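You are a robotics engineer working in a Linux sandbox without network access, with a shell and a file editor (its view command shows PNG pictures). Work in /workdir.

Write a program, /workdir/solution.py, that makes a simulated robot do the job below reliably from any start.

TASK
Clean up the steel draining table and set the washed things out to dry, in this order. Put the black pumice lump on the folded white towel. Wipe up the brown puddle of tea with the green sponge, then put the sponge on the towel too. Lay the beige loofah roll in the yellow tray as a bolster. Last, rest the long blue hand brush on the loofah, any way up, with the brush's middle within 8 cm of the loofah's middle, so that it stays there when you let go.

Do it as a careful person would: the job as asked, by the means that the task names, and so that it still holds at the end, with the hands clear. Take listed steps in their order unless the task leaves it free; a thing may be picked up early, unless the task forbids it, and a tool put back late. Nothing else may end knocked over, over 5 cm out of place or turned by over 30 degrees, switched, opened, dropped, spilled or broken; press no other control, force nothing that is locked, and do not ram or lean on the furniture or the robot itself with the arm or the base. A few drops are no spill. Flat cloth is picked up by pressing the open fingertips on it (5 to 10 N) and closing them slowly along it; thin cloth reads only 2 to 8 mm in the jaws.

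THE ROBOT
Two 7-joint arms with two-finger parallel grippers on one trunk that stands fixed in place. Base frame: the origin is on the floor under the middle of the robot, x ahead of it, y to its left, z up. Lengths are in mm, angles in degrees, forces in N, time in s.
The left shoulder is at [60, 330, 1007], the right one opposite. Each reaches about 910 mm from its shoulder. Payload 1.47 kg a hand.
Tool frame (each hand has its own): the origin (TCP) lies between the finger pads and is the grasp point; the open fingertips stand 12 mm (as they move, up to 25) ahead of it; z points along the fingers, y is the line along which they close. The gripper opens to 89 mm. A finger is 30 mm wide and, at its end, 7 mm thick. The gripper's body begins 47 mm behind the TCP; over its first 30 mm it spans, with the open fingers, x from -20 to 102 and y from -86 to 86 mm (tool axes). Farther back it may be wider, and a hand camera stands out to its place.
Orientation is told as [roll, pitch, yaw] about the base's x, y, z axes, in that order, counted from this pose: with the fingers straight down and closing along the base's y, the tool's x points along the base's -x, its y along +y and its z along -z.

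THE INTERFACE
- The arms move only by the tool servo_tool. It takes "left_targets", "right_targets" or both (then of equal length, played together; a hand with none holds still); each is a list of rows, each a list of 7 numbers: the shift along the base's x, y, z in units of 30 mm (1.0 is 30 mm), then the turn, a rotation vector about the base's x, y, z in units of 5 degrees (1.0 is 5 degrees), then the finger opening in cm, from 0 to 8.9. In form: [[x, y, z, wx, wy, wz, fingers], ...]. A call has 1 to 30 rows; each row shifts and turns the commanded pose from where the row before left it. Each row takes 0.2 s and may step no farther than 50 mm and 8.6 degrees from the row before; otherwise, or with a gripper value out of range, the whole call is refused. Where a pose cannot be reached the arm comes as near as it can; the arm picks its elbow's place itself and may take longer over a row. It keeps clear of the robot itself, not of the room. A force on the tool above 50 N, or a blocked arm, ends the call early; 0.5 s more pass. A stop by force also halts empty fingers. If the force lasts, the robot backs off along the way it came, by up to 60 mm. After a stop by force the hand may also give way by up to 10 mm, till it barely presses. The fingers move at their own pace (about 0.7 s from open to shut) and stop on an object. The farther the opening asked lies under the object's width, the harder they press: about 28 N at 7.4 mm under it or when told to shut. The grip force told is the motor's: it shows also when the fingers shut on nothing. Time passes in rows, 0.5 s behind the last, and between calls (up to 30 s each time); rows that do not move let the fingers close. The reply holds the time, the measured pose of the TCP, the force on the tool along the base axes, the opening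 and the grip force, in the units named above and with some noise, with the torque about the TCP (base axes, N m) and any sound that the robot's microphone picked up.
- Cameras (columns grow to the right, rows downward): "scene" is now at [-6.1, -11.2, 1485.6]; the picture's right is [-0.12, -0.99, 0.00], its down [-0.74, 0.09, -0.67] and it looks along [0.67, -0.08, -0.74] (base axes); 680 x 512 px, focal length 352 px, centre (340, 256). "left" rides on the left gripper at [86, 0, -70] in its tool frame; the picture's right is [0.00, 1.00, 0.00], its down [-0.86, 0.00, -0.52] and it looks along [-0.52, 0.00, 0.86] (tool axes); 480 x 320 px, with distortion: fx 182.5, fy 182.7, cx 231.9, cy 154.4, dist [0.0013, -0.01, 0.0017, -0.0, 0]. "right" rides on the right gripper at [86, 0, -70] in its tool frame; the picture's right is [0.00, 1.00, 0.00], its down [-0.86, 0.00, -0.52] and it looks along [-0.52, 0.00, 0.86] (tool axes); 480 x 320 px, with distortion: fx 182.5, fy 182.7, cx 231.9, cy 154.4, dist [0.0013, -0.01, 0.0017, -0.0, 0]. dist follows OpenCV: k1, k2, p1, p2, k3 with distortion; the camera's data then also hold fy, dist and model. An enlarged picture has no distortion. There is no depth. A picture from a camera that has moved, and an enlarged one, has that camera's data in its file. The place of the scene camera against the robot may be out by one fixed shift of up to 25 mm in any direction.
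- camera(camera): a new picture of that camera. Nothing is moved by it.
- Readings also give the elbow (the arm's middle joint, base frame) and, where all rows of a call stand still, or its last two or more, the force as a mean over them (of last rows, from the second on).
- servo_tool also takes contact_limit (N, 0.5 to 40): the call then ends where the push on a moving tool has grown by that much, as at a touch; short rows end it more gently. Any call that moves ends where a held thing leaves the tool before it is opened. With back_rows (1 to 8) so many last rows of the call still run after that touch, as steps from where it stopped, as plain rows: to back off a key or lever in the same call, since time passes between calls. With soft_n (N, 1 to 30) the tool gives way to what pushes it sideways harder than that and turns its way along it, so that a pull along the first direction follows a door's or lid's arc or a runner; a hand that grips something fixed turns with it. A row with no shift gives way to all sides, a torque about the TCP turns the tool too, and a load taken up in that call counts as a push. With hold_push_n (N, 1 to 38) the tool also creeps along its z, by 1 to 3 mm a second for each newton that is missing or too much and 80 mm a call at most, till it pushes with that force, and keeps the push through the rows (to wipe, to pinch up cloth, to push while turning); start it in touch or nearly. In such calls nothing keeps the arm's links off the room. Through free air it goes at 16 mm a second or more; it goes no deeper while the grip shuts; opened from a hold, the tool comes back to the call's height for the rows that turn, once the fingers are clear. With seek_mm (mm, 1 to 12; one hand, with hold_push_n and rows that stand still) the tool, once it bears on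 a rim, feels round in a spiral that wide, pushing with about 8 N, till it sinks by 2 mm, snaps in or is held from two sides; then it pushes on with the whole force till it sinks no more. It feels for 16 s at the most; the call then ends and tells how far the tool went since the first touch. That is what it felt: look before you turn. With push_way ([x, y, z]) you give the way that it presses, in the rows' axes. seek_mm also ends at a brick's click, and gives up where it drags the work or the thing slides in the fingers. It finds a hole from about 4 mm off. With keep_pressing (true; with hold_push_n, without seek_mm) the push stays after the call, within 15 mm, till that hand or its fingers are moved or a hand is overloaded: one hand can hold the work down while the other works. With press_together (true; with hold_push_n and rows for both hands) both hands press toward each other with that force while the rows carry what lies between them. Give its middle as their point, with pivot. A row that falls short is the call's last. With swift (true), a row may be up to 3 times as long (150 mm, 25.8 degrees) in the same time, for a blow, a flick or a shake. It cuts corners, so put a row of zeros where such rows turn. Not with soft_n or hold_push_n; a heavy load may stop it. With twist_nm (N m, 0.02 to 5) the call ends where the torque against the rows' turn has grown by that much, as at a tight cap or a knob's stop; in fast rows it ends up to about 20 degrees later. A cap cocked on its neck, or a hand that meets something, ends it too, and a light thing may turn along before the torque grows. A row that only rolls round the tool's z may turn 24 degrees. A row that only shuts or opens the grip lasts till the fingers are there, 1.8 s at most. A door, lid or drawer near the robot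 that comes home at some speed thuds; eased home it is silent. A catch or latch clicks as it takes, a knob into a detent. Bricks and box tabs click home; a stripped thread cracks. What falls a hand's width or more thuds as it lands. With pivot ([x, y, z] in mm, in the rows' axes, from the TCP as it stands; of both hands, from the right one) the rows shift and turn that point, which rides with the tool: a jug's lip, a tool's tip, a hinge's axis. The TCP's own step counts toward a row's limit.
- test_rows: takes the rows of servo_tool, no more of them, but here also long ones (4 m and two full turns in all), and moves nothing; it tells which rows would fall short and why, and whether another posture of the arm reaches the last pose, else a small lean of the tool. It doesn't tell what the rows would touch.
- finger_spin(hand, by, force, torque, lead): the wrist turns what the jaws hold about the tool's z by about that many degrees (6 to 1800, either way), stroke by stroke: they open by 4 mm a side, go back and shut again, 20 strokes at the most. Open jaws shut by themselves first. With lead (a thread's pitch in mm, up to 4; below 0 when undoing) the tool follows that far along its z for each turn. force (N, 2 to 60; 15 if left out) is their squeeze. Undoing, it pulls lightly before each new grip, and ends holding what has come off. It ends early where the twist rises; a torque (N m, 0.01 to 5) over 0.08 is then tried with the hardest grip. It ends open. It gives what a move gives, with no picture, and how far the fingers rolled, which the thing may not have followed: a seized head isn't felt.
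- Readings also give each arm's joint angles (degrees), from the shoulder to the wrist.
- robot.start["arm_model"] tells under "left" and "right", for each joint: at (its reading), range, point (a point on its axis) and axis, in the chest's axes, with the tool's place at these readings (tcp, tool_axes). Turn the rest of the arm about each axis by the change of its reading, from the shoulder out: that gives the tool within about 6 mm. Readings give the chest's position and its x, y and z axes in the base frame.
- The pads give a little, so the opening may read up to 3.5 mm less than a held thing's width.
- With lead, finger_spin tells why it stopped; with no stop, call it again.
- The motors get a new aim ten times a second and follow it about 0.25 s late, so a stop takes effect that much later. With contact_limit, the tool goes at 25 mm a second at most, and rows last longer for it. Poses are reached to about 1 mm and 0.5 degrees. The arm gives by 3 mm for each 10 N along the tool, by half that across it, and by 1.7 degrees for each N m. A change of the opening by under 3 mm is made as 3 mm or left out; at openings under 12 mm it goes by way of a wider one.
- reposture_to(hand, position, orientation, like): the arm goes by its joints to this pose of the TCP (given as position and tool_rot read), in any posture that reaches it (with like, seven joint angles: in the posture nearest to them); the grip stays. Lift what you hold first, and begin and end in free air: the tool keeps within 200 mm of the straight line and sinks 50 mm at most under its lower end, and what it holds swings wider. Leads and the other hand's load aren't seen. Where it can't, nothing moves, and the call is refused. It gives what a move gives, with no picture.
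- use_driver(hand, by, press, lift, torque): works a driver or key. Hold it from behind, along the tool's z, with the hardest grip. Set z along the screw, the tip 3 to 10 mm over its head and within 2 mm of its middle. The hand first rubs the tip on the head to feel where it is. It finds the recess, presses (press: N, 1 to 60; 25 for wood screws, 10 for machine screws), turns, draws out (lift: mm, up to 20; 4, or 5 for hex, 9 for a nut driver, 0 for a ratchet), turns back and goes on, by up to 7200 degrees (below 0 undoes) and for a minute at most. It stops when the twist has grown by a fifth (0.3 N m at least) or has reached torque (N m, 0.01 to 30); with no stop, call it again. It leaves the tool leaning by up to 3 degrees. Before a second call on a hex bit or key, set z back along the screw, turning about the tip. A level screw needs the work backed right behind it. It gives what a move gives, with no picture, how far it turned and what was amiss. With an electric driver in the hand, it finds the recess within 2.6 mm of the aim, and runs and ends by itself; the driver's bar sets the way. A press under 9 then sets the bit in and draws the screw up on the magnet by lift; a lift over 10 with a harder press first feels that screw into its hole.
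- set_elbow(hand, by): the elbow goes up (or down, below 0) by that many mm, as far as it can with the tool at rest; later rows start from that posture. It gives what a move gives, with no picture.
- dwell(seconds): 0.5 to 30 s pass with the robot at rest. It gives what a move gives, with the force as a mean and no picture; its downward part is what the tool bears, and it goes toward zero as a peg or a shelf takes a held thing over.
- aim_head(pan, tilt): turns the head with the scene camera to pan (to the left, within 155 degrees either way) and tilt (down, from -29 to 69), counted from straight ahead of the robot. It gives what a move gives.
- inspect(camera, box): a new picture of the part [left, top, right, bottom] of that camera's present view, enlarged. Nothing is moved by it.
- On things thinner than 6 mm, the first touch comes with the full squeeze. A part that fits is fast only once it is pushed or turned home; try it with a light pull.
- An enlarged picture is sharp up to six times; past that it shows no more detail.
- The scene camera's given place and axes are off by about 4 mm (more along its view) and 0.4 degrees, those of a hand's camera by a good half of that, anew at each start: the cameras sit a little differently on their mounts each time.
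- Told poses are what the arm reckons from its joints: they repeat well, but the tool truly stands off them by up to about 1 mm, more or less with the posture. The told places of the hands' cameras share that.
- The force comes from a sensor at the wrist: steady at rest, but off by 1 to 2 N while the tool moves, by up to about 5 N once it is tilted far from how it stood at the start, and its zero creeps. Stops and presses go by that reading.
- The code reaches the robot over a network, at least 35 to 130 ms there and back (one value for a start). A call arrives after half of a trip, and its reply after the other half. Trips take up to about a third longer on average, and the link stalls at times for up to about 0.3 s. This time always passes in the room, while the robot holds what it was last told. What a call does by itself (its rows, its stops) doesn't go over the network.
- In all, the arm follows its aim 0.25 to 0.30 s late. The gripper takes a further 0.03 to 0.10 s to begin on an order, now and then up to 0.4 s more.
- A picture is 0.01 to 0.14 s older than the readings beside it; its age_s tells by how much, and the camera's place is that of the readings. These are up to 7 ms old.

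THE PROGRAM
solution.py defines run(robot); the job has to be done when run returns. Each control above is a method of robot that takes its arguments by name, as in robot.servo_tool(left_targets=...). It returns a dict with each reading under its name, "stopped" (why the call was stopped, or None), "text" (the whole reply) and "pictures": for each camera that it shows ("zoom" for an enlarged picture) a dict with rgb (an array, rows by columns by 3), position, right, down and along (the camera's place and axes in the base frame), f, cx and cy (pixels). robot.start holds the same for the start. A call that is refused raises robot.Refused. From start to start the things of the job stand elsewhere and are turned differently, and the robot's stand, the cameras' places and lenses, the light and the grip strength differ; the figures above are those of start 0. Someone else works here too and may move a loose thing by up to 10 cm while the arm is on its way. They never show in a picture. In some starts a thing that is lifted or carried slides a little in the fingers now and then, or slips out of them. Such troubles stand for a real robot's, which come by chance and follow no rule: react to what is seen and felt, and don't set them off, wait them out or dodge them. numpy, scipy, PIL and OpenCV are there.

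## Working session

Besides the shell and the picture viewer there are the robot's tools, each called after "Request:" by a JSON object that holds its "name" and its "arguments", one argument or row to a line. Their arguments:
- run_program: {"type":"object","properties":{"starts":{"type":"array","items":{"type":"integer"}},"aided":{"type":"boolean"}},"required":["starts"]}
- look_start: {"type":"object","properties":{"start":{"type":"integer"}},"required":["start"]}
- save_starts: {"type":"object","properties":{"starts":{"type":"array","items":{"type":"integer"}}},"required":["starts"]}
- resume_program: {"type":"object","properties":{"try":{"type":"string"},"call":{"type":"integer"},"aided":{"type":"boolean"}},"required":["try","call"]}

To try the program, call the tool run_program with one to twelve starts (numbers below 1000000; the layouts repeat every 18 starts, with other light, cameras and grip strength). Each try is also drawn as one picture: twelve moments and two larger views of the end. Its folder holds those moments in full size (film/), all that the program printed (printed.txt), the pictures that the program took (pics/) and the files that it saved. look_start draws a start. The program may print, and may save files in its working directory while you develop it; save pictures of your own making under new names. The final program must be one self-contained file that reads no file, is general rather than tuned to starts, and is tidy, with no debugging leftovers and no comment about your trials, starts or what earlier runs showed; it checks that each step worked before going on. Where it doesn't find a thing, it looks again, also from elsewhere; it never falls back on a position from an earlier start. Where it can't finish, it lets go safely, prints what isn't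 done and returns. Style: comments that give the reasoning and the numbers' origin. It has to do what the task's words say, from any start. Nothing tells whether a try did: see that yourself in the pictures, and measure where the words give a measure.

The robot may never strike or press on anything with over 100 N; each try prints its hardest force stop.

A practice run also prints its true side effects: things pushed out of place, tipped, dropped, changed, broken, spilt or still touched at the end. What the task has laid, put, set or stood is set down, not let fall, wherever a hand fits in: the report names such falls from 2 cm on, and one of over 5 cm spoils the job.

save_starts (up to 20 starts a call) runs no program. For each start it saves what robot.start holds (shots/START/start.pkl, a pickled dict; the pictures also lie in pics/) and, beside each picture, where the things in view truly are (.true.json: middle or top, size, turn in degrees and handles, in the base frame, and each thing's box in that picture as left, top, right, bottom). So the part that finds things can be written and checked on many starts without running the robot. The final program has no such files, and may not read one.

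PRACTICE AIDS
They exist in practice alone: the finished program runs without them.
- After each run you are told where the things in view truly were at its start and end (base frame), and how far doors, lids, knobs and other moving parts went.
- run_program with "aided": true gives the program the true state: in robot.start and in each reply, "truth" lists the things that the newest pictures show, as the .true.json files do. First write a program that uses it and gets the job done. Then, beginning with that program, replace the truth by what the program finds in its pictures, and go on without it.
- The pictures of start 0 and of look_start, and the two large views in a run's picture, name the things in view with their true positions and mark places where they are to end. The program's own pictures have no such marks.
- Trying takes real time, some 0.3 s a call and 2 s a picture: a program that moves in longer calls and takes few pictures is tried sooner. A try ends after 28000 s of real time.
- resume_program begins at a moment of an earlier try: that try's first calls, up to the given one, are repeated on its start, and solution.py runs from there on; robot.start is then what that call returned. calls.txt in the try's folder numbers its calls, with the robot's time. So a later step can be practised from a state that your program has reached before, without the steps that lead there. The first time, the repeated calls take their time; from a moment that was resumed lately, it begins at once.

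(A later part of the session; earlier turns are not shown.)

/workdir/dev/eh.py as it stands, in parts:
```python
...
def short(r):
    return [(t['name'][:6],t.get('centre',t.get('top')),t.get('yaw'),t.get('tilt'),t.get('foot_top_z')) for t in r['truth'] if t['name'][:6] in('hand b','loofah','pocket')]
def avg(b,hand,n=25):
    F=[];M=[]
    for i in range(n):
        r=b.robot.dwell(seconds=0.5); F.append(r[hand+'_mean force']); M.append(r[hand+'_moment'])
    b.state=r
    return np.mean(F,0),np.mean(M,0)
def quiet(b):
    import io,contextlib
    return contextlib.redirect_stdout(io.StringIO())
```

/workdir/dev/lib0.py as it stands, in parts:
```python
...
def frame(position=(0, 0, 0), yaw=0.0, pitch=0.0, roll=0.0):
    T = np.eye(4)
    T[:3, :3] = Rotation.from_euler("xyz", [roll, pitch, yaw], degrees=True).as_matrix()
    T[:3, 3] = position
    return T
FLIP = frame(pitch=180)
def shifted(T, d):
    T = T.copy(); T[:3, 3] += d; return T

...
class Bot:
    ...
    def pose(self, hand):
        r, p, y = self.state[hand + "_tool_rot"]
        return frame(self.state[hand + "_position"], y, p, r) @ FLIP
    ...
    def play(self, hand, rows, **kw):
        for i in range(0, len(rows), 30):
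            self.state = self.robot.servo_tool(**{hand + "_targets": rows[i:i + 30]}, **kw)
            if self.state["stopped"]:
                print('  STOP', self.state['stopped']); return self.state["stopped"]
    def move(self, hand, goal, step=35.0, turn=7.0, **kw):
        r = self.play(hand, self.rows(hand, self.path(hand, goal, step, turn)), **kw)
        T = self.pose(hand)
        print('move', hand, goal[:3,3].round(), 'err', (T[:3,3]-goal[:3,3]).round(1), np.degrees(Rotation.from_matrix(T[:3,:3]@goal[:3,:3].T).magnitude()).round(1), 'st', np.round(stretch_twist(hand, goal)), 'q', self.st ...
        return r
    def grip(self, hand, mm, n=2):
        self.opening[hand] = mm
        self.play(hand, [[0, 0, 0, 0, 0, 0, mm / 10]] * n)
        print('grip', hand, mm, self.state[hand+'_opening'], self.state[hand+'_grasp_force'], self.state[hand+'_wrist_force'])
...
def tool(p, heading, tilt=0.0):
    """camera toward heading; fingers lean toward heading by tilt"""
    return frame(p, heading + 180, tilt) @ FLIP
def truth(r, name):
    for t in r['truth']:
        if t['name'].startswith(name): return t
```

```bash
cd /workdir && cat dev/e5.py; head -30 runs/007_start13/printed.txt | cut -c1-260
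```

```text
def obj(t,z=None):
    c=list(t.get('centre',t.get('top')))
    if z is not None: c[2]=z
    return frame(c,t['yaw'])
def short(r):
    return [(t['name'][:6],t.get('centre',t.get('top')),t.get('yaw'),t.get('tilt'),t.get('foot_top_z')) for t in r['truth'] if t['name'][:6] in('hand b','loofah','pocket')]
def avg(b,hand,n=25):
    F=[];M=[]
    for i in range(n):
        r=b.robot.dwell(seconds=0.5); F.append(r[hand+'_mean force']); M.append(r[hand+'_moment'])
    b.state=r
    return np.mean(F,0),np.mean(M,0)
def quiet(b):
    import io,contextlib
    return contextlib.redirect_stdout(io.StringIO())
def run(robot):
    b=Bot(robot); b.opening['right']=20
    B=frame((781,-70,860),180); G=frame((30,0,58),0,15)@FLIP; P=B@G
    with quiet(b):
        F1,M1=avg(b,'right')
        b.move('right',shifted(P,(0,0,1))); b.grip('right',70); b.move('right',shifted(P,(0,0,90)))
        F0,M0=avg(b,'right')
    print(F1-F0,M1-M0, 'com x_b', 30-(M1-M0)[1]/(F0-F1)[2]*1000)
    print(short(robot.camera(camera='right')))
    for xc in (30,):
      with quiet(b):
        b.move('right',P); b.grip('right',20); b.move('right',shifted(P,(0,0,90)))
        Q=frame((661,82,895),180)@frame((-xc,0,30.5))@G
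        b.move('right',shifted(Q,(0,0,40))); b.move('right',shifted(Q,(0,0,8)))
      b.move('right',shifted(Q,(0,0,-6)),step=1,contact_limit=2.5)
      print(short(robot.camera(camera='right')))
      b.grip('right',44); print(short(robot.camera(camera='right')))
      b.grip('right',70); print(short(robot.camera(camera='right')))
move right [ 330. -380. 1080.] err [ 1.3  0.  -1.5] 0.2 st [377.   0.] q [-1.4, -39.7, -6.0, 132.5, -3.9, 87.3, 4.2] F [0.0, 0.2, 0.0] open 88.8 0.1
[[-2.2000e-01 -9.2000e-01  3.3000e-01  6.6133e+02]
 [-9.7000e-01  2.1000e-01 -8.0000e-02  3.2162e+02]
 [-0.0000e+00 -3.4000e-01 -9.4000e-01  8.9852e+02]
 [ 0.0000e+00  0.0000e+00  0.0000e+00  1.0000e+00]]
move left [ 611.  333. 1039.] err [0.5 0.6 0.5] 0.4 st [ 464. -104.] q [32.2, -0.3, -34.3, 111.7, 6.7, 49.3, -108.3] F [-0.1, 0.7, 0.5] open 88.8 0.1
move left [638. 327. 964.] err [-0.2 -0.1 -0.5] 0.3 st [ 455. -104.] q [30.1, 9.7, -32.4, 113.9, 15.5, 39.4, -114.7] F [0.0, 0.8, 0.0] open 88.8 0.1
weigh [-0.09, 0.72, 0.11] [-0.07, 0.02, -0.01]
move left [661. 322. 899.] err [-0.   0.3 -0.2] 0.3 st [ 458. -104.] q [28.2, 20.2, -30.2, 112.3, 26.7, 32.9, -121.8] F [-0.4, 0.7, -0.3] open 88.8 0.1
grip left 56 61.2 18.7 [-0.3, 0.6, 0.4]
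grip left 52 61.2 27.0 [-0.3, 0.4, 0.6]
move left [631. 329. 983.] err [0.4 0.1 0.5] 0.4 st [ 456. -104.] q [31.9, 7.0, -34.2, 113.8, 13.1, 41.4, -113.0] F [-0.1, 0.6, -0.6] open 61.2 27.0
weigh [-0.24, 0.64, -0.38] [-0.07, 0.0, 0.0]
{'name': 'loofah', 'centre': [634.0, 327.0, 976.0], 'size': [151.0, 61.0, 61.0], 'yaw': 76.0, 'tilt': 1, 'foot_top_z': [944.0, 1007.0]}
move left [660.  80. 982.] err [-0.7  0.  -0.1] 0.4 st [616. -67.] q [37.1, 40.4, -25.7, 60.2, 16.8, 82.5, -75.1] F [-0.1, 0.1, -0.2] open 61.2 27.5
move left [660.  80. 918.] err [ 0.3  0.  -0.1] 0.2 st [595. -67.] q [39.6, 41.9, -27.0, 69.1, 18.3, 73.2, -76.5] F [-0.1, 0.3, -0.2] open 61.2 27.5
  STOP stopped in row 11 (left hand): the force on the tool changed by as much as was asked; the commanded pose now lies on the row's line, as far along as the tool got
move left [660.  80. 898.] err [ 0.8 -0.1  7.1] 0.2 st [590. -67.] q [39.5, 42.4, -26.5, 70.3, 18.4, 71.5, -76.6] F [-0.3, 0.0, 0.8] open 61.2 27.2
grip left 75 74.8 0.0 [-0.4, 0.2, 0.2]
move left [660.  80. 992.] err [-0.3  0.   0.8] 0.2 st [619. -67.] q [36.8, 40.9, -25.7, 57.6, 16.5, 84.6, -75.0] F [-0.2, 0.4, -0.2] open 74.8 0.1
{'name': 'loofah', 'centre': [661.0, 82.0, 895.0], 'size': [151.0, 61.0, 61.0], 'yaw': 89.0, 'tilt': 18, 'foot_top_z': [856.0, 934.0]}
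move left [ 330.  400. 1080.] err [-0.1  0.4 -0.7] 0.2 st [379.  -5.] q [27.4, -46.0, -26.5, 131.4, -18.7, 91.1, 17.9] F [-0.3, 0.5, 0.2] open 74.8 0.1
grip right 70 70.0 0.0 [-0.1, -0.2, 0.0]
move right [ 751.  -70. 1018.] err [ 0.1 -0.5 -0.9] 0.1 st [648. -21.] q [20.4, 56.3, 7.7, 28.1, -12.6, 82.3, 24.1] F [-1.2, 0.0, 0.1] open 70.0 0.0
weigh [-1.05, 0.07, 0.26] [0.0, -0.16, 0.01]
move right [751. -70. 958.] err [ 0.1 -0.2  0. ] 0.2 st [629. -22.] q [18.4, 49.0, 8.1, 50.8, -12.9, 67.1, 26.7] F [-0.9, 0.3, 0.4] open 70.0 0.0
move right [751. -70. 918.] err [-0.1  0.1 -0.6] 0.4 st [619. -22.] q [17.9, 48.7, 7.8, 58.1, -13.5, 59.9, 27.5] F [-1.2, 0.4, 0.1] open 70.0 0.1
grip right 20 36.0 28.4 [-0.7, -0.1, 0.6]
move right [ 751.  -70. 1008.] err [ 0.   1.3 -0.4] 0.1 st [644. -21.] q [20.1, 53.5, 7.4, 34.8, -12.2, 78.5, 24.8] F [-1.0, 0.2, -2.4] open 36.0 27.4
weigh [-0.87, 0.19, -2.2] [-0.02, -0.15, 0.0]
```

```bash
cd /workdir && cat > dev/e10.py <<'EOF'
def run(robot):
    b=Bot(robot); b.opening['left']=52
    TR=frame((660,80,860),-90)
    def at(x,y,z,a): return TR@frame((x,y,z),180+a)@frame((0,0,8))@FLIP
    def rep(tag):
        r=robot.camera(camera='left'); print(tag,[x[1:4] for x in short(r) if x[0]!='hand b'],b.state['left_wrist_force'],b.state['left_moment'],b.pose('left')[:3,3].round(1))
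    with quiet(b):
        b.move('left',at(0,0,110,0)); b.move('left',at(0,0,37,0),step=10)
    rep('in')
    for x in (14,18,22,26):
        with quiet(b): b.move('left',at(x,0,37,0),step=3)
        rep(('x',x))
    r=robot.camera(camera='left'); t=[t for t in r['truth'] if t['name'].startswith('pocket')][0]
    TR=frame((*t.get('centre',t.get('top'))[:2],860),t['yaw'])
    for a in (0,20,24,28,32,36,40):
        with quiet(b): b.move('left',at(0,0,37,a),step=3,turn=3)
        rep(('a',a))
    robot.inspect(camera='scene',box=[200,150,340,260])
EOF
cat dev/lib0.py dev/eh.py dev/e10.py > solution.py
```

```text
(no output)
```

Request:
{"name": "resume_program", "arguments": {
  "try": "007_start13",
  "call": 14,
  "aided": true
}}

```text
start 13: the program ran to its end; ended at 54 s after 27 calls; force stops 0; side effects: loofah is still touched; picture: runs/015_start13/film.png
truly, at the start (base frame, mm): pumice lump middle [444.0, 289.0, 874.0], turned -61.0 degrees; folded hand towel middle [570.0, -250.0, 887.0], turned 180.0 degrees; sponge middle [500.0, -70.0, 876.0]; loofah middle [664.0, 321.0, 891.0], turned 77.0 degrees; pocket finds tray inside top [660.0, 80.0, 864.0], turned -90.0 degrees; hand brush middle [781.0, -70.0, 899.0], turned 180.0 degrees; dosing cup middle [516.0, 300.0, 888.0], turned 180.0 degrees; pocket finds tray middle [660.0, 80.0, 880.0], turned -90.0 degrees
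truly, at the end (base frame, mm): folded hand towel middle [570.0, -250.0, 887.0], turned 180.0 degrees; sponge middle [500.0, -70.0, 876.0]; loofah middle [661.0, 74.0, 897.0], turned 129.0 degrees; pocket finds tray inside top [661.0, 74.0, 864.0], turned -90.0 degrees; hand brush middle [781.0, -70.0, 899.0], turned 180.0 degrees; pocket finds tray middle [661.0, 74.0, 880.0], turned -90.0 degrees; laundry soap middle [846.0, 40.0, 878.0], turned -90.0 degrees; sensor soap dispenser middle [811.0, 280.0, 938.0], turned -90.0 degrees
truly, parts that move: sensor soap dispenser power button slides from 0 (shut) to 3 (open) mm: -0 at the start, -0 to -0 on the way, -0 at the end; sensor soap dispenser pump rod slides from 0 (shut) to 13 (open) mm: -0 at the start, -0 to -0 on the way, -0 at the end; cold tap turns from 0 (shut) to 85 (open) degrees: -0 at the start, -0 to -0 on the way, -0 at the end; tap spout turns from 0 (shut) to 60 (open) degrees: 0 at the start, 0 to 0 on the way, 0 at the end
in [([661.0, 79.0, 897.0], 90.0, 20), ([660.0, 80.0, 864.0], -90.0, None), ([660.0, 80.0, 880.0], -90.0, 0)] [-0.3, -0.1, -0.1] [0.0, -0.04, 0.01] [660.4  80.  905.3]
('x', 14) [([660.0, 65.0, 897.0], 90.0, 21), ([660.0, 80.0, 864.0], -90.0, None), ([660.0, 80.0, 880.0], -90.0, 0)] [-0.2, 0.4, -0.1] [-0.07, -0.03, 0.0] [659.8  66.  904.9]
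('x', 18) [([661.0, 61.0, 897.0], 89.0, 20), ([660.0, 80.0, 864.0], -90.0, None), ([660.0, 80.0, 880.0], -90.0, 0)] [-0.2, 0.4, -0.3] [-0.07, -0.03, 0.0] [660.   61.8 904.9]
('x', 22) [([661.0, 58.0, 897.0], 90.0, 20), ([660.0, 79.0, 864.0], -90.0, None), ([660.0, 79.0, 880.0], -90.0, 0)] [-0.1, 0.2, -0.1] [-0.03, -0.01, 0.0] [660.4  58.7 905.1]
('x', 26) [([660.0, 53.0, 897.0], 90.0, 20), ([660.0, 74.0, 864.0], -90.0, None), ([660.0, 74.0, 880.0], -90.0, 0)] [-0.1, 0.2, -0.1] [-0.04, -0.02, 0.01] [659.5  53.8 904.7]
('a', 0) [([660.0, 73.0, 897.0], 90.0, 20), ([660.0, 74.0, 864.0], -90.0, None), ([660.0, 74.0, 880.0], -90.0, 0)] [-0.3, 0.1, -0.4] [-0.02, -0.04, 0.0] [659.8  74.1 905.2]
('a', 20) [([661.0, 73.0, 897.0], 109.0, 21), ([660.0, 74.0, 864.0], -90.0, None), ([660.0, 74.0, 880.0], -90.0, 0)] [-0.2, 0.3, -0.4] [-0.06, -0.03, 0.01] [660.6  73.7 904.6]
('a', 24) [([660.0, 73.0, 897.0], 114.0, 20), ([660.0, 74.0, 864.0], -90.0, None), ([660.0, 74.0, 880.0], -90.0, 0)] [-0.4, 0.3, -0.1] [-0.04, -0.04, 0.03] [659.6  74.  905.4]
('a', 28) [([661.0, 74.0, 897.0], 117.0, 20), ([660.0, 74.0, 864.0], -90.0, None), ([660.0, 74.0, 880.0], -90.0, 0)] [-0.3, 0.1, -0.5] [-0.02, -0.02, 0.0] [660.1  74.5 904.8]
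('a', 32) [([661.0, 74.0, 897.0], 121.0, 20), ([660.0, 74.0, 864.0], -90.0, None), ([660.0, 74.0, 880.0], -90.0, 0)] [-0.1, 0.2, -0.3] [-0.04, -0.01, 0.01] [659.6  74.3 905.1]
('a', 36) [([662.0, 72.0, 897.0], 126.0, 20), ([660.0, 74.0, 864.0], -90.0, None), ([660.0, 74.0, 880.0], -90.0, 0)] [0.4, 0.3, -0.2] [-0.06, 0.07, 0.0] [660.7  73.1 905.1]
('a', 40) [([661.0, 74.0, 897.0], 129.0, 20), ([661.0, 74.0, 864.0], -90.0, None), ([661.0, 74.0, 880.0], -90.0, 0)] [-0.1, 0.4, -0.3] [-0.07, -0.02, 0.01] [660.1  74.5 905.6]
```

```bash
cd /workdir && cat > dev/e11.py <<'EOF'
def run(robot):
    b=Bot(robot); b.opening['left']=52
    TR=frame((660,80,860),-90)
    def at(x,y,z,a): return TR@frame((x,y,z),180+a)@frame((0,0,8))@FLIP
    with quiet(b):
        b.move('left',at(0,0,110,30)); b.move('left',at(-10,0,38,30),step=10)
        b.move('left',at(-23,0,38,40),step=3,turn=3)
        b.move('left',at(-23,0,28,40),step=1,contact_limit=2)
        b.grip('left',75); b.move('left',b.pose('left')@frame((0,0,-80)))
    print(short(robot.camera(camera='left')))
    with quiet(b):
        b.move('left',tool((330,400,1080),10))
        B=frame((781,-70,860),180); G=frame((30,0,58),0,20)@FLIP; P=B@G
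        b.grip('right',60)
        b.move('right',shifted(P,(0,0,80))); b.move('right',P)
        b.grip('right',20); b.move('right',shifted(P,(0,0,100)))
    robot.inspect(camera='scene',box=[200,150,340,260])
    print(short(robot.camera(camera='right')))
EOF
cat dev/lib0.py dev/eh.py dev/e11.py > solution.py
```

```text
(no output)
```

Request:
{"name": "resume_program", "arguments": {
  "try": "007_start13",
  "call": 14,
  "aided": true
}}

```text
start 13: the program ran to its end; ended at 55 s after 15 calls; force stops 0; side effects: hand brush is still touched; picture: runs/016_start13/film.png
truly, at the start (base frame, mm): pumice lump middle [444.0, 289.0, 874.0], turned -61.0 degrees; folded hand towel middle [570.0, -250.0, 887.0], turned 180.0 degrees; sponge middle [500.0, -70.0, 876.0]; loofah middle [664.0, 321.0, 891.0], turned 77.0 degrees; pocket finds tray inside top [660.0, 80.0, 864.0], turned -90.0 degrees; hand brush middle [781.0, -70.0, 899.0], turned 180.0 degrees; dosing cup middle [516.0, 300.0, 888.0], turned 180.0 degrees; pocket finds tray middle [660.0, 80.0, 880.0], turned -90.0 degrees
truly, at the end (base frame, mm): pumice lump middle [444.0, 289.0, 874.0], turned -61.0 degrees; folded hand towel middle [570.0, -250.0, 887.0], turned 180.0 degrees; sponge middle [500.0, -70.0, 876.0]; loofah middle [660.0, 102.0, 895.0], turned 129.0 degrees; pocket finds tray inside top [661.0, 80.0, 864.0], turned -89.0 degrees; hand brush middle [781.0, -70.0, 998.0], turned -180.0 degrees; laundry soap middle [846.0, 40.0, 878.0], turned -90.0 degrees; pocket finds tray middle [661.0, 80.0, 880.0], turned -89.0 degrees; dosing cup middle [516.0, 300.0, 888.0], turned 180.0 degrees; sensor soap dispenser power button middle [802.0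, 280.0, 955.0], slid to -0.0 (shut 0.0, open 3.0); sensor soap dispenser pump rod middle [836.0, 280.0, 1026.0], slid to -0.0 (shut 0.0, open 13.0); sensor soap dispenser middle [811.0, 280.0, 938.0], turned -90.0 degrees
truly, parts that move: sensor soap dispenser power button slides from 0 (shut) to 3 (open) mm: -0 at the start, -0 to -0 on the way, -0 at the end; sensor soap dispenser pump rod slides from 0 (shut) to 13 (open) mm: -0 at the start, -0 to -0 on the way, -0 at the end; cold tap turns from 0 (shut) to 85 (open) degrees: -0 at the start, -0 to -0 on the way, -0 at the end; tap spout turns from 0 (shut) to 60 (open) degrees: 0 at the start, 0 to 0 on the way, 0 at the end
[('loofah', [660.0, 102.0, 895.0], 129.0, 18, [856.0, 934.0]), ('pocket', [661.0, 80.0, 864.0], -89.0, None, None), ('hand b', [781.0, -70.0, 899.0], 180.0, 0, [860.0, 938.0]), ('pocket', [661.0, 80.0, 880.0], -89.0, 0, [860.0, 900.0])]
[('loofah', [660.0, 102.0, 895.0], 129.0, 18, [856.0, 934.0]), ('pocket', [661.0, 80.0, 864.0], -89.0, None, None), ('hand b', [781.0, -70.0, 998.0], -180.0, 5, [946.0, 1049.0]), ('pocket', [661.0, 80.0, 880.0], -89.0, 0, [860.0, 900.0])]
```

```bash
cd /workdir && tail -3 runs/016_start13/calls.txt; ls runs/016_start13/pics; cat > dev/e12.py <<'EOF'
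def run(robot):
    b=Bot(robot); b.opening['right']=20
    G=frame((30,0,58),0,15)@FLIP
    t=truth(robot.camera(camera='right'),'hand b')
    def bpose(t,sgn=1): return frame(t['centre'],t['yaw'],sgn*t['tilt'])@frame((0,0,-39))
    G=np.linalg.inv(bpose(t))@b.pose('right'); print(G.round(2))
    for dth,xc,dz in CASES:
        r=robot.camera(camera='right'); L=truth(r,'loofah')
        with quiet(b):
            Q=frame(L['centre'],L['yaw']+90,13.3+dth)@frame((0,0,30.5),21)@frame((-xc,0,0))@G
            b.move('right',shifted(Q,(0,0,50))); b.move('right',shifted(Q,(0,0,12)))
            b.move('right',shifted(Q,(0,0,-4)),step=1,contact_limit=2)
            if dz: b.move('right',shifted(b.pose('right'),(0,0,dz)))
        f=lambda r:[x[1:4] for x in short(r) if x[0]!='pocket']
        print(dth,xc,dz,'dz',(b.pose('right')-Q)[2,3].round(1),f(robot.camera(camera='right')))
        with quiet(b): b.grip('right',70,1)
        for dt in (0,3,30):
            s0=short(robot.dwell(seconds=dt) if dt else b.state); print('   ',dt,[x[1:4] for x in s0 if x[0]!='pocket'])
        t=[x for x in s0 if x[0]=='hand b'][0]
        if np.linalg.norm(np.array(t[1])-L['centre'])>85 or t[4][0]<875: return
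        with quiet(b):
            b.move('right',frame(L['centre'],L['yaw']+90,13.3)@frame((0,0,30.5),21)@frame((-xc,0,0))@G)
            b.grip('right',20); b.move('right',shifted(b.pose('right'),(0,0,30)))
CASES=((0,5,0),(2,5,0),(-2,5,0),(0,5,2),(0,5,4),(0,12,4),(0,-2,4),(0,5,7))
EOF
cat dev/lib0.py dev/eh.py dev/e12.py > solution.py
```

```text
27 54.3 s servo_tool
28 54.5 s inspect
29 54.6 s camera
020_left.json
020_left.png
029_left.json
029_left.png
039_zoom.json
039_zoom.png
040_right.json
040_right.png
```

Request:
{"name": "resume_program", "arguments": {
  "try": "016_start13",
  "call": 29,
  "aided": true
}}

```text
start 13: the program ran to its end; ended at 146 s after 20 calls; force stops 0; side effects: none; picture: runs/017_start13/film.png
truly, at the start (base frame, mm): pumice lump middle [444.0, 289.0, 874.0], turned -61.0 degrees; folded hand towel middle [570.0, -250.0, 887.0], turned 180.0 degrees; sponge middle [500.0, -70.0, 876.0]; loofah middle [664.0, 321.0, 891.0], turned 77.0 degrees; pocket finds tray inside top [660.0, 80.0, 864.0], turned -90.0 degrees; hand brush middle [781.0, -70.0, 899.0], turned 180.0 degrees; dosing cup middle [516.0, 300.0, 888.0], turned 180.0 degrees; pocket finds tray middle [660.0, 80.0, 880.0], turned -90.0 degrees
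truly, at the end (base frame, mm): pumice lump middle [444.0, 289.0, 874.0], turned -61.0 degrees; folded hand towel middle [570.0, -250.0, 887.0], turned 180.0 degrees; sponge middle [500.0, -70.0, 876.0]; loofah middle [694.0, 92.0, 895.0], turned 85.0 degrees; pocket finds tray inside top [662.0, 80.0, 864.0], turned -89.0 degrees; hand brush middle [570.0, 91.0, 924.0], turned -163.0 degrees; pocket finds tray middle [662.0, 80.0, 880.0], turned -89.0 degrees; laundry soap middle [846.0, 40.0, 878.0], turned -90.0 degrees; sensor soap dispenser power button middle [802.0, 280.0, 955.0], slid to -0.0 (shut 0.0, open 3.0); dosing cup middle [516.0, 300.0, 888.0], turned 180.0 degrees; sensor soap dispenser pump rod middle [836.0, 280.0, 1026.0], slid to -0.0 (shut 0.0, open 13.0); sensor soap dispenser middle [811.0, 280.0, 938.0], turned -90.0 degrees
truly, parts that move: sensor soap dispenser power button slides from 0 (shut) to 3 (open) mm: -0 at the start, -0 to -0 on the way, -0 at the end; sensor soap dispenser pump rod slides from 0 (shut) to 13 (open) mm: -0 at the start, -0 to -0 on the way, -0 at the end; cold tap turns from 0 (shut) to 85 (open) degrees: -0 at the start, -0 to -0 on the way, -0 at the end; tap spout turns from 0 (shut) to 60 (open) degrees: 0 at the start, 0 to 0 on the way, 0 at the end
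[[-0.94 -0.   -0.34 29.1 ]
 [-0.    1.   -0.   -0.6 ]
 [ 0.34  0.   -0.94 58.7 ]
 [ 0.    0.    0.    1.  ]]
0 5 0 dz 1.6 [([660.0, 102.0, 895.0], 129.0, 18), ([650.0, 98.0, 965.0], -120.0, 13)]
    0 [([660.0, 102.0, 895.0], 129.0, 18), ([638.0, 102.0, 962.0], -121.0, 21)]
    3 [([661.0, 102.0, 895.0], 129.0, 18), ([638.0, 101.0, 961.0], -121.0, 21)]
    30 [([662.0, 102.0, 895.0], 128.0, 18), ([639.0, 99.0, 961.0], -123.0, 22)]
2 5 0 dz 2.1 [([664.0, 102.0, 895.0], 124.0, 18), ([648.0, 90.0, 962.0], -124.0, 18)]
    0 [([694.0, 92.0, 895.0], 85.0, 36), ([570.0, 91.0, 924.0], -163.0, 162)]
    3 [([694.0, 92.0, 895.0], 85.0, 36), ([570.0, 91.0, 924.0], -163.0, 162)]
    30 [([694.0, 92.0, 895.0], 85.0, 36), ([570.0, 91.0, 924.0], -163.0, 162)]
```

View /workdir/runs/016_start13/pics/039_zoom.png

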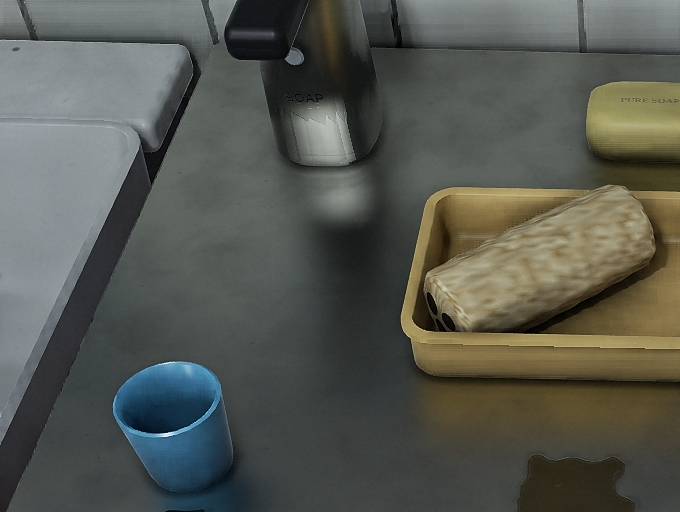

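```bash
cd /workdir && cat > dev/e11.py <<'EOF'
def run(robot):
    b=Bot(robot); b.opening['left']=52
    TR=frame((660,80,860),-90)
    def at(x,y,z,a): return TR@frame((x,y,z),180+a)@frame((0,0,8))@FLIP
    with quiet(b):
        b.move('left',at(0,10,110,0)); b.move('left',at(0,10,40,0),step=10)
        b.move('left',at(0,10,28,0),step=1,contact_limit=2)
        b.grip('left',89); b.move('left',at(0,10,34.5+14,0))
    print(short(robot.camera(camera='left')))
    for y in (30,45,50,53):
        with quiet(b): b.move('left',at(0,y,34.5+14,0),step=4)
        print(y,short(robot.camera(camera='left')))
    with quiet(b):
        b.move('left',at(0,42,34.5+14,0),step=4);b.move('left',b.pose('left')@frame((0,0,-80)))
    print(short(robot.camera(camera='left')))
    with quiet(b):
        b.move('left',tool((330,400,1080),10))
        B=frame((781,-70,860),180); G=frame((30,0,58),0,20)@FLIP; P=B@G
        b.grip('right',60)
        b.move('right',shifted(P,(0,0,80))); b.move('right',P)
        b.grip('right',20); b.move('right',shifted(P,(0,0,100)))
    print(short(robot.camera(camera='right')))
EOF
cat dev/lib0.py dev/eh.py dev/e11.py > solution.py
```

```text
(no output)
```

Request:
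{"name": "resume_program", "arguments": {
  "try": "007_start13",
  "call": 14,
  "aided": true
}}

```text
start 13: the program ran to its end; ended at 64 s after 24 calls; force stops 0; side effects: hand brush is still touched; picture: runs/018_start13/film.png
truly, at the start (base frame, mm): pumice lump middle [444.0, 289.0, 874.0], turned -61.0 degrees; folded hand towel middle [570.0, -250.0, 887.0], turned 180.0 degrees; sponge middle [500.0, -70.0, 876.0]; loofah middle [664.0, 321.0, 891.0], turned 77.0 degrees; pocket finds tray inside top [660.0, 80.0, 864.0], turned -90.0 degrees; hand brush middle [781.0, -70.0, 899.0], turned 180.0 degrees; dosing cup middle [516.0, 300.0, 888.0], turned 180.0 degrees; pocket finds tray middle [660.0, 80.0, 880.0], turned -90.0 degrees
truly, at the end (base frame, mm): pumice lump middle [444.0, 289.0, 874.0], turned -61.0 degrees; folded hand towel middle [570.0, -250.0, 887.0], turned 180.0 degrees; sponge middle [500.0, -70.0, 876.0]; loofah middle [697.0, 81.0, 895.0], turned 91.0 degrees; pocket finds tray inside top [662.0, 80.0, 864.0], turned -90.0 degrees; hand brush middle [779.0, -70.0, 997.0], turned -180.0 degrees; laundry soap middle [846.0, 40.0, 878.0], turned -90.0 degrees; pocket finds tray middle [662.0, 80.0, 880.0], turned -90.0 degrees; dosing cup middle [516.0, 300.0, 888.0], turned 180.0 degrees; sensor soap dispenser pump rod middle [836.0, 280.0, 1026.0], slid to -0.0 (shut 0.0, open 13.0); sensor soap dispenser middle [811.0, 280.0, 938.0], turned -90.0 degrees
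truly, parts that move: sensor soap dispenser power button slides from 0 (shut) to 3 (open) mm: -0 at the start, -0 to -0 on the way, -0 at the end; sensor soap dispenser pump rod slides from 0 (shut) to 13 (open) mm: -0 at the start, -0 to -0 on the way, -0 at the end; cold tap turns from 0 (shut) to 85 (open) degrees: -0 at the start, -0 to -0 on the way, -0 at the end; tap spout turns from 0 (shut) to 60 (open) degrees: 0 at the start, 0 to 0 on the way, 0 at the end
[('loofah', [671.0, 79.0, 895.0], 89.0, 18, [856.0, 934.0]), ('pocket', [662.0, 80.0, 864.0], -90.0, None, None), ('hand b', [781.0, -70.0, 899.0], 180.0, 0, [860.0, 938.0]), ('pocket', [662.0, 80.0, 880.0], -90.0, 0, [860.0, 900.0])]
30 [('loofah', [675.0, 80.0, 895.0], 90.0, 18, [856.0, 934.0]), ('pocket', [662.0, 80.0, 864.0], -90.0, None, None), ('hand b', [781.0, -70.0, 899.0], 180.0, 0, [860.0, 938.0]), ('pocket', [662.0, 80.0, 880.0], -90.0, 0, [860.0, 900.0])]
45 [('loofah', [690.0, 81.0, 895.0], 92.0, 18, [856.0, 934.0]), ('pocket', [662.0, 80.0, 864.0], -90.0, None, None), ('hand b', [781.0, -70.0, 899.0], 180.0, 0, [860.0, 938.0]), ('pocket', [662.0, 80.0, 880.0], -90.0, 0, [860.0, 900.0])]
50 [('loofah', [695.0, 81.0, 895.0], 92.0, 18, [856.0, 934.0]), ('pocket', [662.0, 80.0, 864.0], -90.0, None, None), ('hand b', [781.0, -70.0, 899.0], 180.0, 0, [860.0, 938.0]), ('pocket', [662.0, 80.0, 880.0], -90.0, 0, [860.0, 900.0])]
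53 [('loofah', [697.0, 81.0, 895.0], 91.0, 18, [856.0, 934.0]), ('pocket', [662.0, 80.0, 864.0], -90.0, None, None), ('hand b', [781.0, -70.0, 899.0], 180.0, 0, [860.0, 938.0]), ('pocket', [662.0, 80.0, 880.0], -90.0, 0, [860.0, 900.0])]
[('loofah', [697.0, 81.0, 895.0], 91.0, 18, [856.0, 934.0]), ('pocket', [662.0, 80.0, 864.0], -90.0, None, None), ('hand b', [781.0, -70.0, 899.0], 180.0, 0, [860.0, 938.0]), ('pocket', [662.0, 80.0, 880.0], -90.0, 0, [860.0, 900.0])]
[('loofah', [697.0, 81.0, 895.0], 91.0, 18, [856.0, 934.0]), ('pocket', [662.0, 80.0, 864.0], -90.0, None, None), ('hand b', [779.0, -70.0, 997.0], -180.0, 0, [957.0, 1036.0]), ('pocket', [662.0, 80.0, 880.0], -90.0, 0, [860.0, 900.0])]
```

```bash
cd /workdir && tail -1 runs/018_start13/calls.txt; cat > dev/e12.py <<'EOF'
def run(robot):
    b=Bot(robot); b.opening['right']=20
    t=truth(robot.camera(camera='right'),'hand b')
    def bpose(t,sgn=1): return frame(t['centre'],t['yaw'],sgn*t['tilt'])@frame((0,0,-39))
    G=np.linalg.inv(bpose(t))@b.pose('right')
    for dth,xc,dz in CASES:
        r=robot.camera(camera='right'); L=truth(r,'loofah')
        with quiet(b):
            Q=frame(L['centre'],180,13.8+dth)@frame((0,0,30.5))@frame((-xc,0,0))@G
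            b.move('right',shifted(Q,(0,0,50))); b.move('right',shifted(Q,(0,0,12)))
            b.move('right',shifted(Q,(0,0,-4)),step=1,contact_limit=2)
            if dz: b.move('right',shifted(b.pose('right'),(0,0,dz)))
        f=lambda r:[x[1:4] for x in short(r) if x[0]!='pocket']
        print(dth,xc,dz,'dz',(b.pose('right')-Q)[2,3].round(1),f(robot.camera(camera='right')))
        with quiet(b): b.grip('right',70,1)
        for dt in (0,30):
            s0=short(robot.dwell(seconds=dt) if dt else b.state); print('   ',dt,[x[1:4] for x in s0 if x[0]!='pocket'])
        t=[x for x in s0 if x[0]=='hand b'][0]
        if np.linalg.norm(np.array(t[1])-L['centre'])>85 or t[4][0]<875: return
        with quiet(b):
            b.move('right',frame(t[1],t[2],t[3])@frame((0,0,-39))@G)
            b.grip('right',20); b.move('right',shifted(b.pose('right'),(0,0,30)))
        t=truth(robot.camera(camera='right'),'hand b'); G=np.linalg.inv(bpose(t))@b.pose('right')
CASES=((0,10,0),(2,10,0),(-2,10,0),(0,0,0),(0,22,0),(0,10,2),(0,10,4),(0,10,7))
EOF
cat dev/lib0.py dev/eh.py dev/e12.py > solution.py
```

```text
38 63.5 s camera
```

Request:
{"name": "resume_program", "arguments": {
  "try": "018_start13",
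  "call": 38,
  "aided": true
}}

```text
start 13: the program ran to its end; ended at 103 s after 8 calls; force stops 0; side effects: none; picture: runs/019_start13/film.png
truly, at the start (base frame, mm): pumice lump middle [444.0, 289.0, 874.0], turned -61.0 degrees; folded hand towel middle [570.0, -250.0, 887.0], turned 180.0 degrees; sponge middle [500.0, -70.0, 876.0]; loofah middle [664.0, 321.0, 891.0], turned 77.0 degrees; pocket finds tray inside top [660.0, 80.0, 864.0], turned -90.0 degrees; hand brush middle [781.0, -70.0, 899.0], turned 180.0 degrees; dosing cup middle [516.0, 300.0, 888.0], turned 180.0 degrees; pocket finds tray middle [660.0, 80.0, 880.0], turned -90.0 degrees
truly, at the end (base frame, mm): pumice lump middle [444.0, 289.0, 874.0], turned -61.0 degrees; folded hand towel middle [570.0, -250.0, 887.0], turned 180.0 degrees; sponge middle [500.0, -70.0, 876.0]; loofah middle [698.0, 87.0, 895.0], turned 91.0 degrees; pocket finds tray inside top [662.0, 80.0, 864.0], turned -90.0 degrees; hand brush middle [657.0, 102.0, 925.0], turned -170.0 degrees; pocket finds tray middle [662.0, 80.0, 880.0], turned -90.0 degrees; laundry soap middle [846.0, 40.0, 878.0], turned -90.0 degrees; sensor soap dispenser power button middle [802.0, 280.0, 955.0], slid to -0.0 (shut 0.0, open 3.0); sensor soap dispenser pump rod middle [836.0, 280.0, 1026.0], slid to -0.0 (shut 0.0, open 13.0); sensor soap dispenser middle [811.0, 280.0, 938.0], turned -90.0 degrees; dosing cup middle [516.0, 300.0, 888.0], turned 180.0 degrees
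truly, parts that move: sensor soap dispenser power button slides from 0 (shut) to 3 (open) mm: -0 at the start, -0 to -0 on the way, -0 at the end; sensor soap dispenser pump rod slides from 0 (shut) to 13 (open) mm: -0 at the start, -0 to -0 on the way, -0 at the end; cold tap turns from 0 (shut) to 85 (open) degrees: -0 at the start, -0 to -0 on the way, -0 at the end; tap spout turns from 0 (shut) to 60 (open) degrees: 0 at the start, 0 to 0 on the way, 0 at the end
0 10 0 dz 4.2 [([696.0, 87.0, 895.0], 91.0, 18), ([689.0, 88.0, 968.0], 180.0, 16)]
    0 [([698.0, 87.0, 895.0], 91.0, 18), ([657.0, 102.0, 925.0], -170.0, 15)]
    30 [([698.0, 87.0, 895.0], 91.0, 18), ([657.0, 102.0, 925.0], -170.0, 15)]
```

```bash
cd /workdir && tail -9 runs/019_start13/calls.txt; ls runs/019_start13/pics runs/019_start13/film
```

```text
38 63.1 s camera
39 63.2 s camera
40 63.4 s camera
41 65.9 s servo_tool
42 67.5 s servo_tool
43 70.8 s servo_tool
44 70.9 s camera
45 72.2 s servo_tool
46 102.8 s dwell
runs/019_start13/film:
00_25s.png
01_31s.png
02_38s.png
03_38s.png
04_43s.png
05_51s.png
06_58s.png
07_63s.png
08_71s.png
09_71s.png
10_103s.png
11_103s.png

runs/019_start13/pics:
051_right.json
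051_right.png
052_right.json
052_right.png
053_right.json
053_right.png
058_right.json
058_right.png
```

View /workdir/runs/019_start13/film.png

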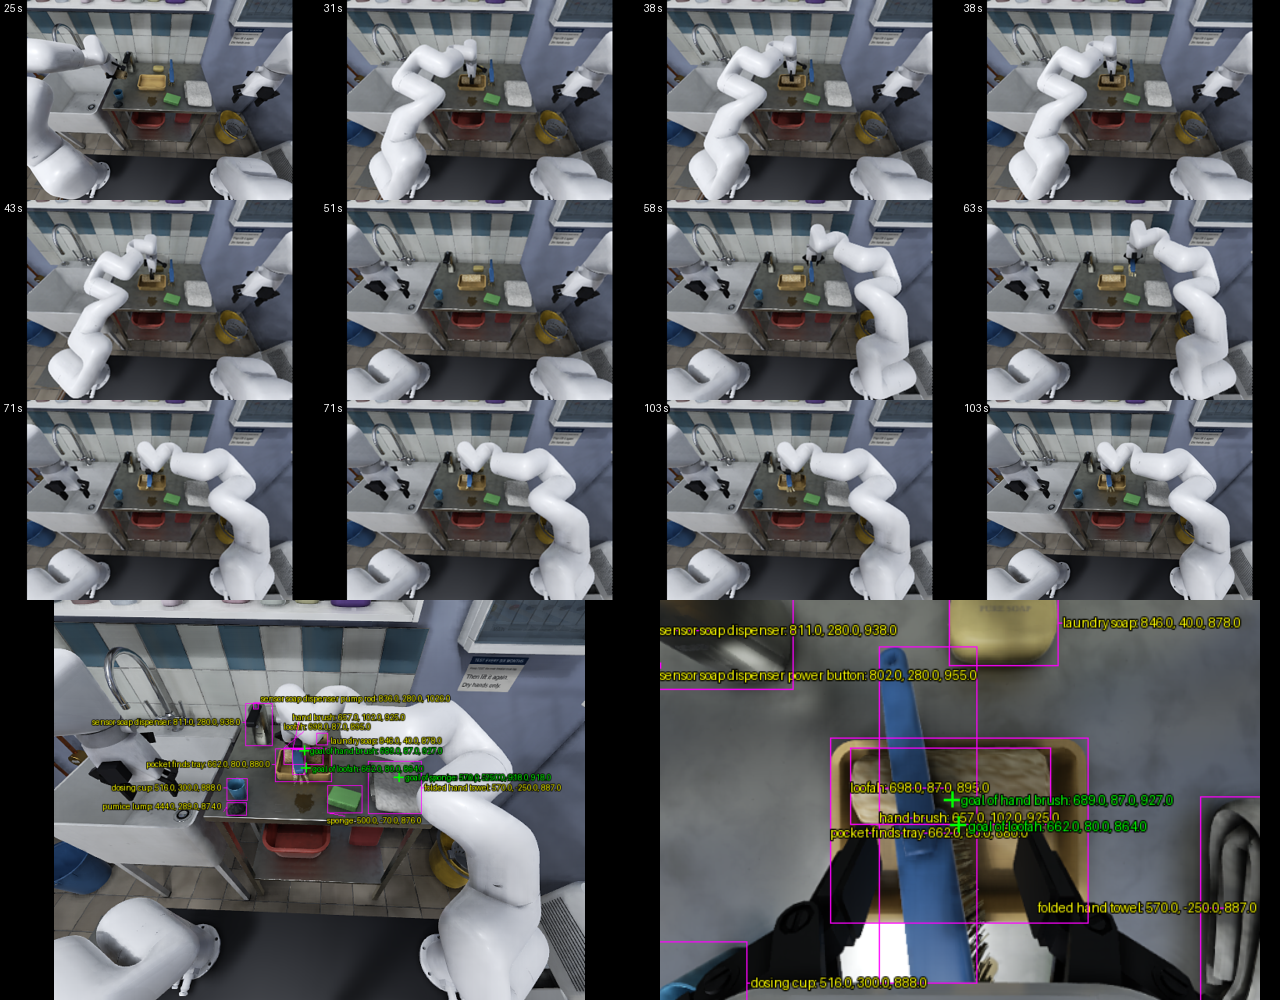

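```bash
cd /workdir && cat > dev/e13.py <<'EOF'
def drag(b,Q,d,N,name):
    with quiet(b):
        b.move('right',shifted(Q,(0,0,30))); b.move('right',shifted(Q,(0,0,6)))
        F0,_=avg(b,'right',2)
        b.move('right',shifted(Q,(0,0,-12)),step=1,contact_limit=N)
    out=[]
    print('dz',(b.pose('right')-Q)[2,3].round(1),[x[1:4] for x in short(b.robot.camera(camera='right'))])
    for k in range(5):
        b.play('right',[[d[0]/30,d[1]/30,0,0,0,0,2.0]]*2)
        F=np.array(b.state['right_wrist_force'])-F0; out.append((F.round(1).tolist(), round(float(np.hypot(*F[:2])/F[2]),2)))
    print(name,out); print([x[1:4] for x in short(b.robot.camera(camera='right'))])
    with quiet(b): b.move('right',shifted(b.pose('right'),(0,0,30)))
def run(robot):
    b=Bot(robot); b.opening['right']=20
    r=robot.camera(camera='right'); t=truth(r,'hand b'); L=truth(r,'loofah'); print(t,L)
    G=np.linalg.inv(frame(t['centre'],t['yaw'])@frame((0,0,-39)))@b.pose('right')
    Q=frame(L['centre'],180)@frame((-35,0,30.5))@G
    with quiet(b): b.move('right',shifted(Q,(0,0,50)))
    drag(b,Q,(1.5,0),6,'to wall')
    L=truth(robot.camera(camera='right'),'loofah'); Q=frame(L['centre'],180)@frame((-35,0,30.5))@G
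    drag(b,Q,(0,-1.5),6,'along')
    L=truth(robot.camera(camera='right'),'loofah'); Q=frame(L['centre'],180)@frame((-35,0,30.5))@G
    drag(b,Q,(-1.5,0),6,'rolling')
EOF
cat dev/lib0.py dev/eh.py dev/e13.py > solution.py
```

```text
(no output)
```

Request:
{"name": "resume_program", "arguments": {
  "try": "018_start13",
  "call": 38,
  "aided": true
}}

```text
start 13: the program ran to its end; ended at 113 s after 43 calls; force stops 0; side effects: hand brush is still touched; picture: runs/020_start13/film.png
truly, at the start (base frame, mm): pumice lump middle [444.0, 289.0, 874.0], turned -61.0 degrees; folded hand towel middle [570.0, -250.0, 887.0], turned 180.0 degrees; sponge middle [500.0, -70.0, 876.0]; loofah middle [664.0, 321.0, 891.0], turned 77.0 degrees; pocket finds tray inside top [660.0, 80.0, 864.0], turned -90.0 degrees; hand brush middle [781.0, -70.0, 899.0], turned 180.0 degrees; dosing cup middle [516.0, 300.0, 888.0], turned 180.0 degrees; pocket finds tray middle [660.0, 80.0, 880.0], turned -90.0 degrees
truly, at the end (base frame, mm): pumice lump middle [444.0, 289.0, 874.0], turned -61.0 degrees; folded hand towel middle [570.0, -250.0, 887.0], turned 180.0 degrees; sponge middle [500.0, -70.0, 876.0]; loofah middle [686.0, 87.0, 895.0], turned 91.0 degrees; pocket finds tray inside top [660.0, 80.0, 864.0], turned -90.0 degrees; hand brush middle [716.0, 82.0, 991.0], turned 180.0 degrees; pocket finds tray middle [660.0, 80.0, 880.0], turned -90.0 degrees; laundry soap middle [846.0, 40.0, 878.0], turned -90.0 degrees; sensor soap dispenser power button middle [802.0, 280.0, 955.0], slid to -0.0 (shut 0.0, open 3.0); sensor soap dispenser pump rod middle [836.0, 280.0, 1026.0], slid to -0.0 (shut 0.0, open 13.0); sensor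 soap dispenser middle [811.0, 280.0, 938.0], turned -90.0 degrees; dosing cup middle [516.0, 300.0, 888.0], turned 180.0 degrees
truly, parts that move: sensor soap dispenser pump rod slides from 0 (shut) to 13 (open) mm: -0 at the start, -0 to -0 on the way, -0 at the end; sensor soap dispenser power button slides from 0 (shut) to 3 (open) mm: -0 at the start, -0 to -0 on the way, -0 at the end
{'name': 'hand brush', 'centre': [779.0, -70.0, 997.0], 'size': [284.0, 36.0, 78.0], 'yaw': 180.0, 'tilt': 3, 'foot_top_z': [952.0, 1042.0], 'handles': [[863.0, -70.0, 1025.0]]} {'name': 'loofah', 'centre': [696.0, 87.0, 895.0], 'size': [151.0, 61.0, 61.0], 'yaw': 91.0, 'tilt': 18, 'foot_top_z': [856.0, 934.0]}
dz 1.7 [([696.0, 87.0, 895.0], 91.0, 18), ([660.0, 80.0, 864.0], -90.0, None), ([733.0, 78.0, 966.0], 180.0, 3), ([660.0, 80.0, 880.0], -90.0, 0)]
to wall [([-0.6, -0.2, 2.2], 0.3), ([-0.0, -0.0, 2.1], 0.02), ([-1.3, -0.2, 3.4], 0.4), ([-0.9, -0.4, 4.7], 0.22), ([-2.0, 0.1, 5.3], 0.38)]
[([696.0, 86.0, 895.0], 91.0, 18), ([660.0, 80.0, 864.0], -90.0, None), ([737.0, 75.0, 966.0], -180.0, 3), ([660.0, 80.0, 880.0], -90.0, 0)]
dz 1.4 [([696.0, 87.0, 895.0], 91.0, 17), ([660.0, 80.0, 864.0], -90.0, None), ([732.0, 80.0, 966.0], 180.0, 3), ([660.0, 80.0, 880.0], -90.0, 0)]
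along [([-0.3, -0.1, 2.7], 0.12), ([-0.4, 0.1, 2.0], 0.21), ([-0.3, 0.4, 2.2], 0.24), ([-0.4, 0.4, 2.4], 0.24), ([-0.4, 0.4, 2.1], 0.28)]
[([696.0, 85.0, 895.0], 91.0, 18), ([660.0, 80.0, 864.0], -90.0, None), ([732.0, 66.0, 965.0], 180.0, 3), ([660.0, 80.0, 880.0], -90.0, 0)]
dz 1.5 [([696.0, 87.0, 895.0], 91.0, 17), ([660.0, 80.0, 864.0], -90.0, None), ([731.0, 83.0, 966.0], 180.0, 3), ([660.0, 80.0, 880.0], -90.0, 0)]
rolling [([0.0, 0.0, 2.7], 0.02), ([0.2, -0.1, 2.1], 0.11), ([0.1, -0.1, 2.3], 0.06), ([-0.1, -0.1, 2.6], 0.04), ([-0.1, 0.1, 2.1], 0.08)]
[([688.0, 87.0, 895.0], 91.0, 4), ([660.0, 80.0, 864.0], -90.0, None), ([716.0, 82.0, 966.0], 180.0, 3), ([660.0, 80.0, 880.0], -90.0, 0)]
```

```bash
cd /workdir && cat > dev/e12.py <<'EOF'
def run(robot):
    b=Bot(robot); b.opening['right']=20
    def inhand():
        t=truth(robot.camera(camera='right'),'hand b')
        hz=t['handles'][0][2]-t['centre'][2]
        pitch=np.degrees(np.arcsin(hz/87.4))-15.9
        return np.linalg.inv(frame(t['centre'],t['yaw'],np.sign(pitch)*t['tilt'])@frame((0,0,-39)))@b.pose('right')
    f=lambda r:[x[1:4] for x in short(r) if x[0]!='pocket']
    for dth,xc,N,dz in CASES:
        G=inhand()
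        r=robot.camera(camera='right'); L=truth(r,'loofah')
        with quiet(b):
            Q=frame(L['centre'],180,13.8+dth)@frame((0,0,30.5))@frame((-xc,0,0))@G
            b.move('right',shifted(Q,(0,0,30))); b.move('right',shifted(Q,(0,0,12)))
            F0,M0=avg(b,'right',2)
            b.move('right',shifted(Q,(0,0,-6)),step=1,contact_limit=N)
            F1,M1=avg(b,'right',2)
            if dz: b.move('right',shifted(b.pose('right'),(0,0,dz)))
            F2,M2=avg(b,'right',2)
        print(dth,xc,N,dz,'dz',(b.pose('right')-Q)[2,3].round(1),(F1-F0).round(1),(M1-M0).round(2),(F2-F0).round(1),(M2-M0).round(2),f(robot.camera(camera='right')))
        with quiet(b): b.grip('right',40,1)
        print('    40',f(b.state))
        with quiet(b): b.grip('right',70,1)
        for dt in (0,30):
            s0=short(robot.dwell(seconds=dt) if dt else b.state); print('   ',dt,[x[1:4] for x in s0 if x[0]!='pocket'])
        t=[x for x in s0 if x[0]=='hand b'][0]
        if t[1][2]<950: return
        with quiet(b):
            b.move('right',frame(t[1],t[2],t[3])@frame((0,0,-39))@frame((40,0,58),0,20)@FLIP)
            b.grip('right',20); b.move('right',shifted(b.pose('right'),(0,0,30)))
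CASES=((0,15,2,0),(3,15,5,0),(3,15,5,.5),(-2,15,2,0),(0,22,2,0),(0,8,2,0),(0,15,2,1),(0,15,2,2),(0,15,2,3))
EOF
cat dev/lib0.py dev/eh.py dev/e12.py > solution.py
```

```text
(no output)
```

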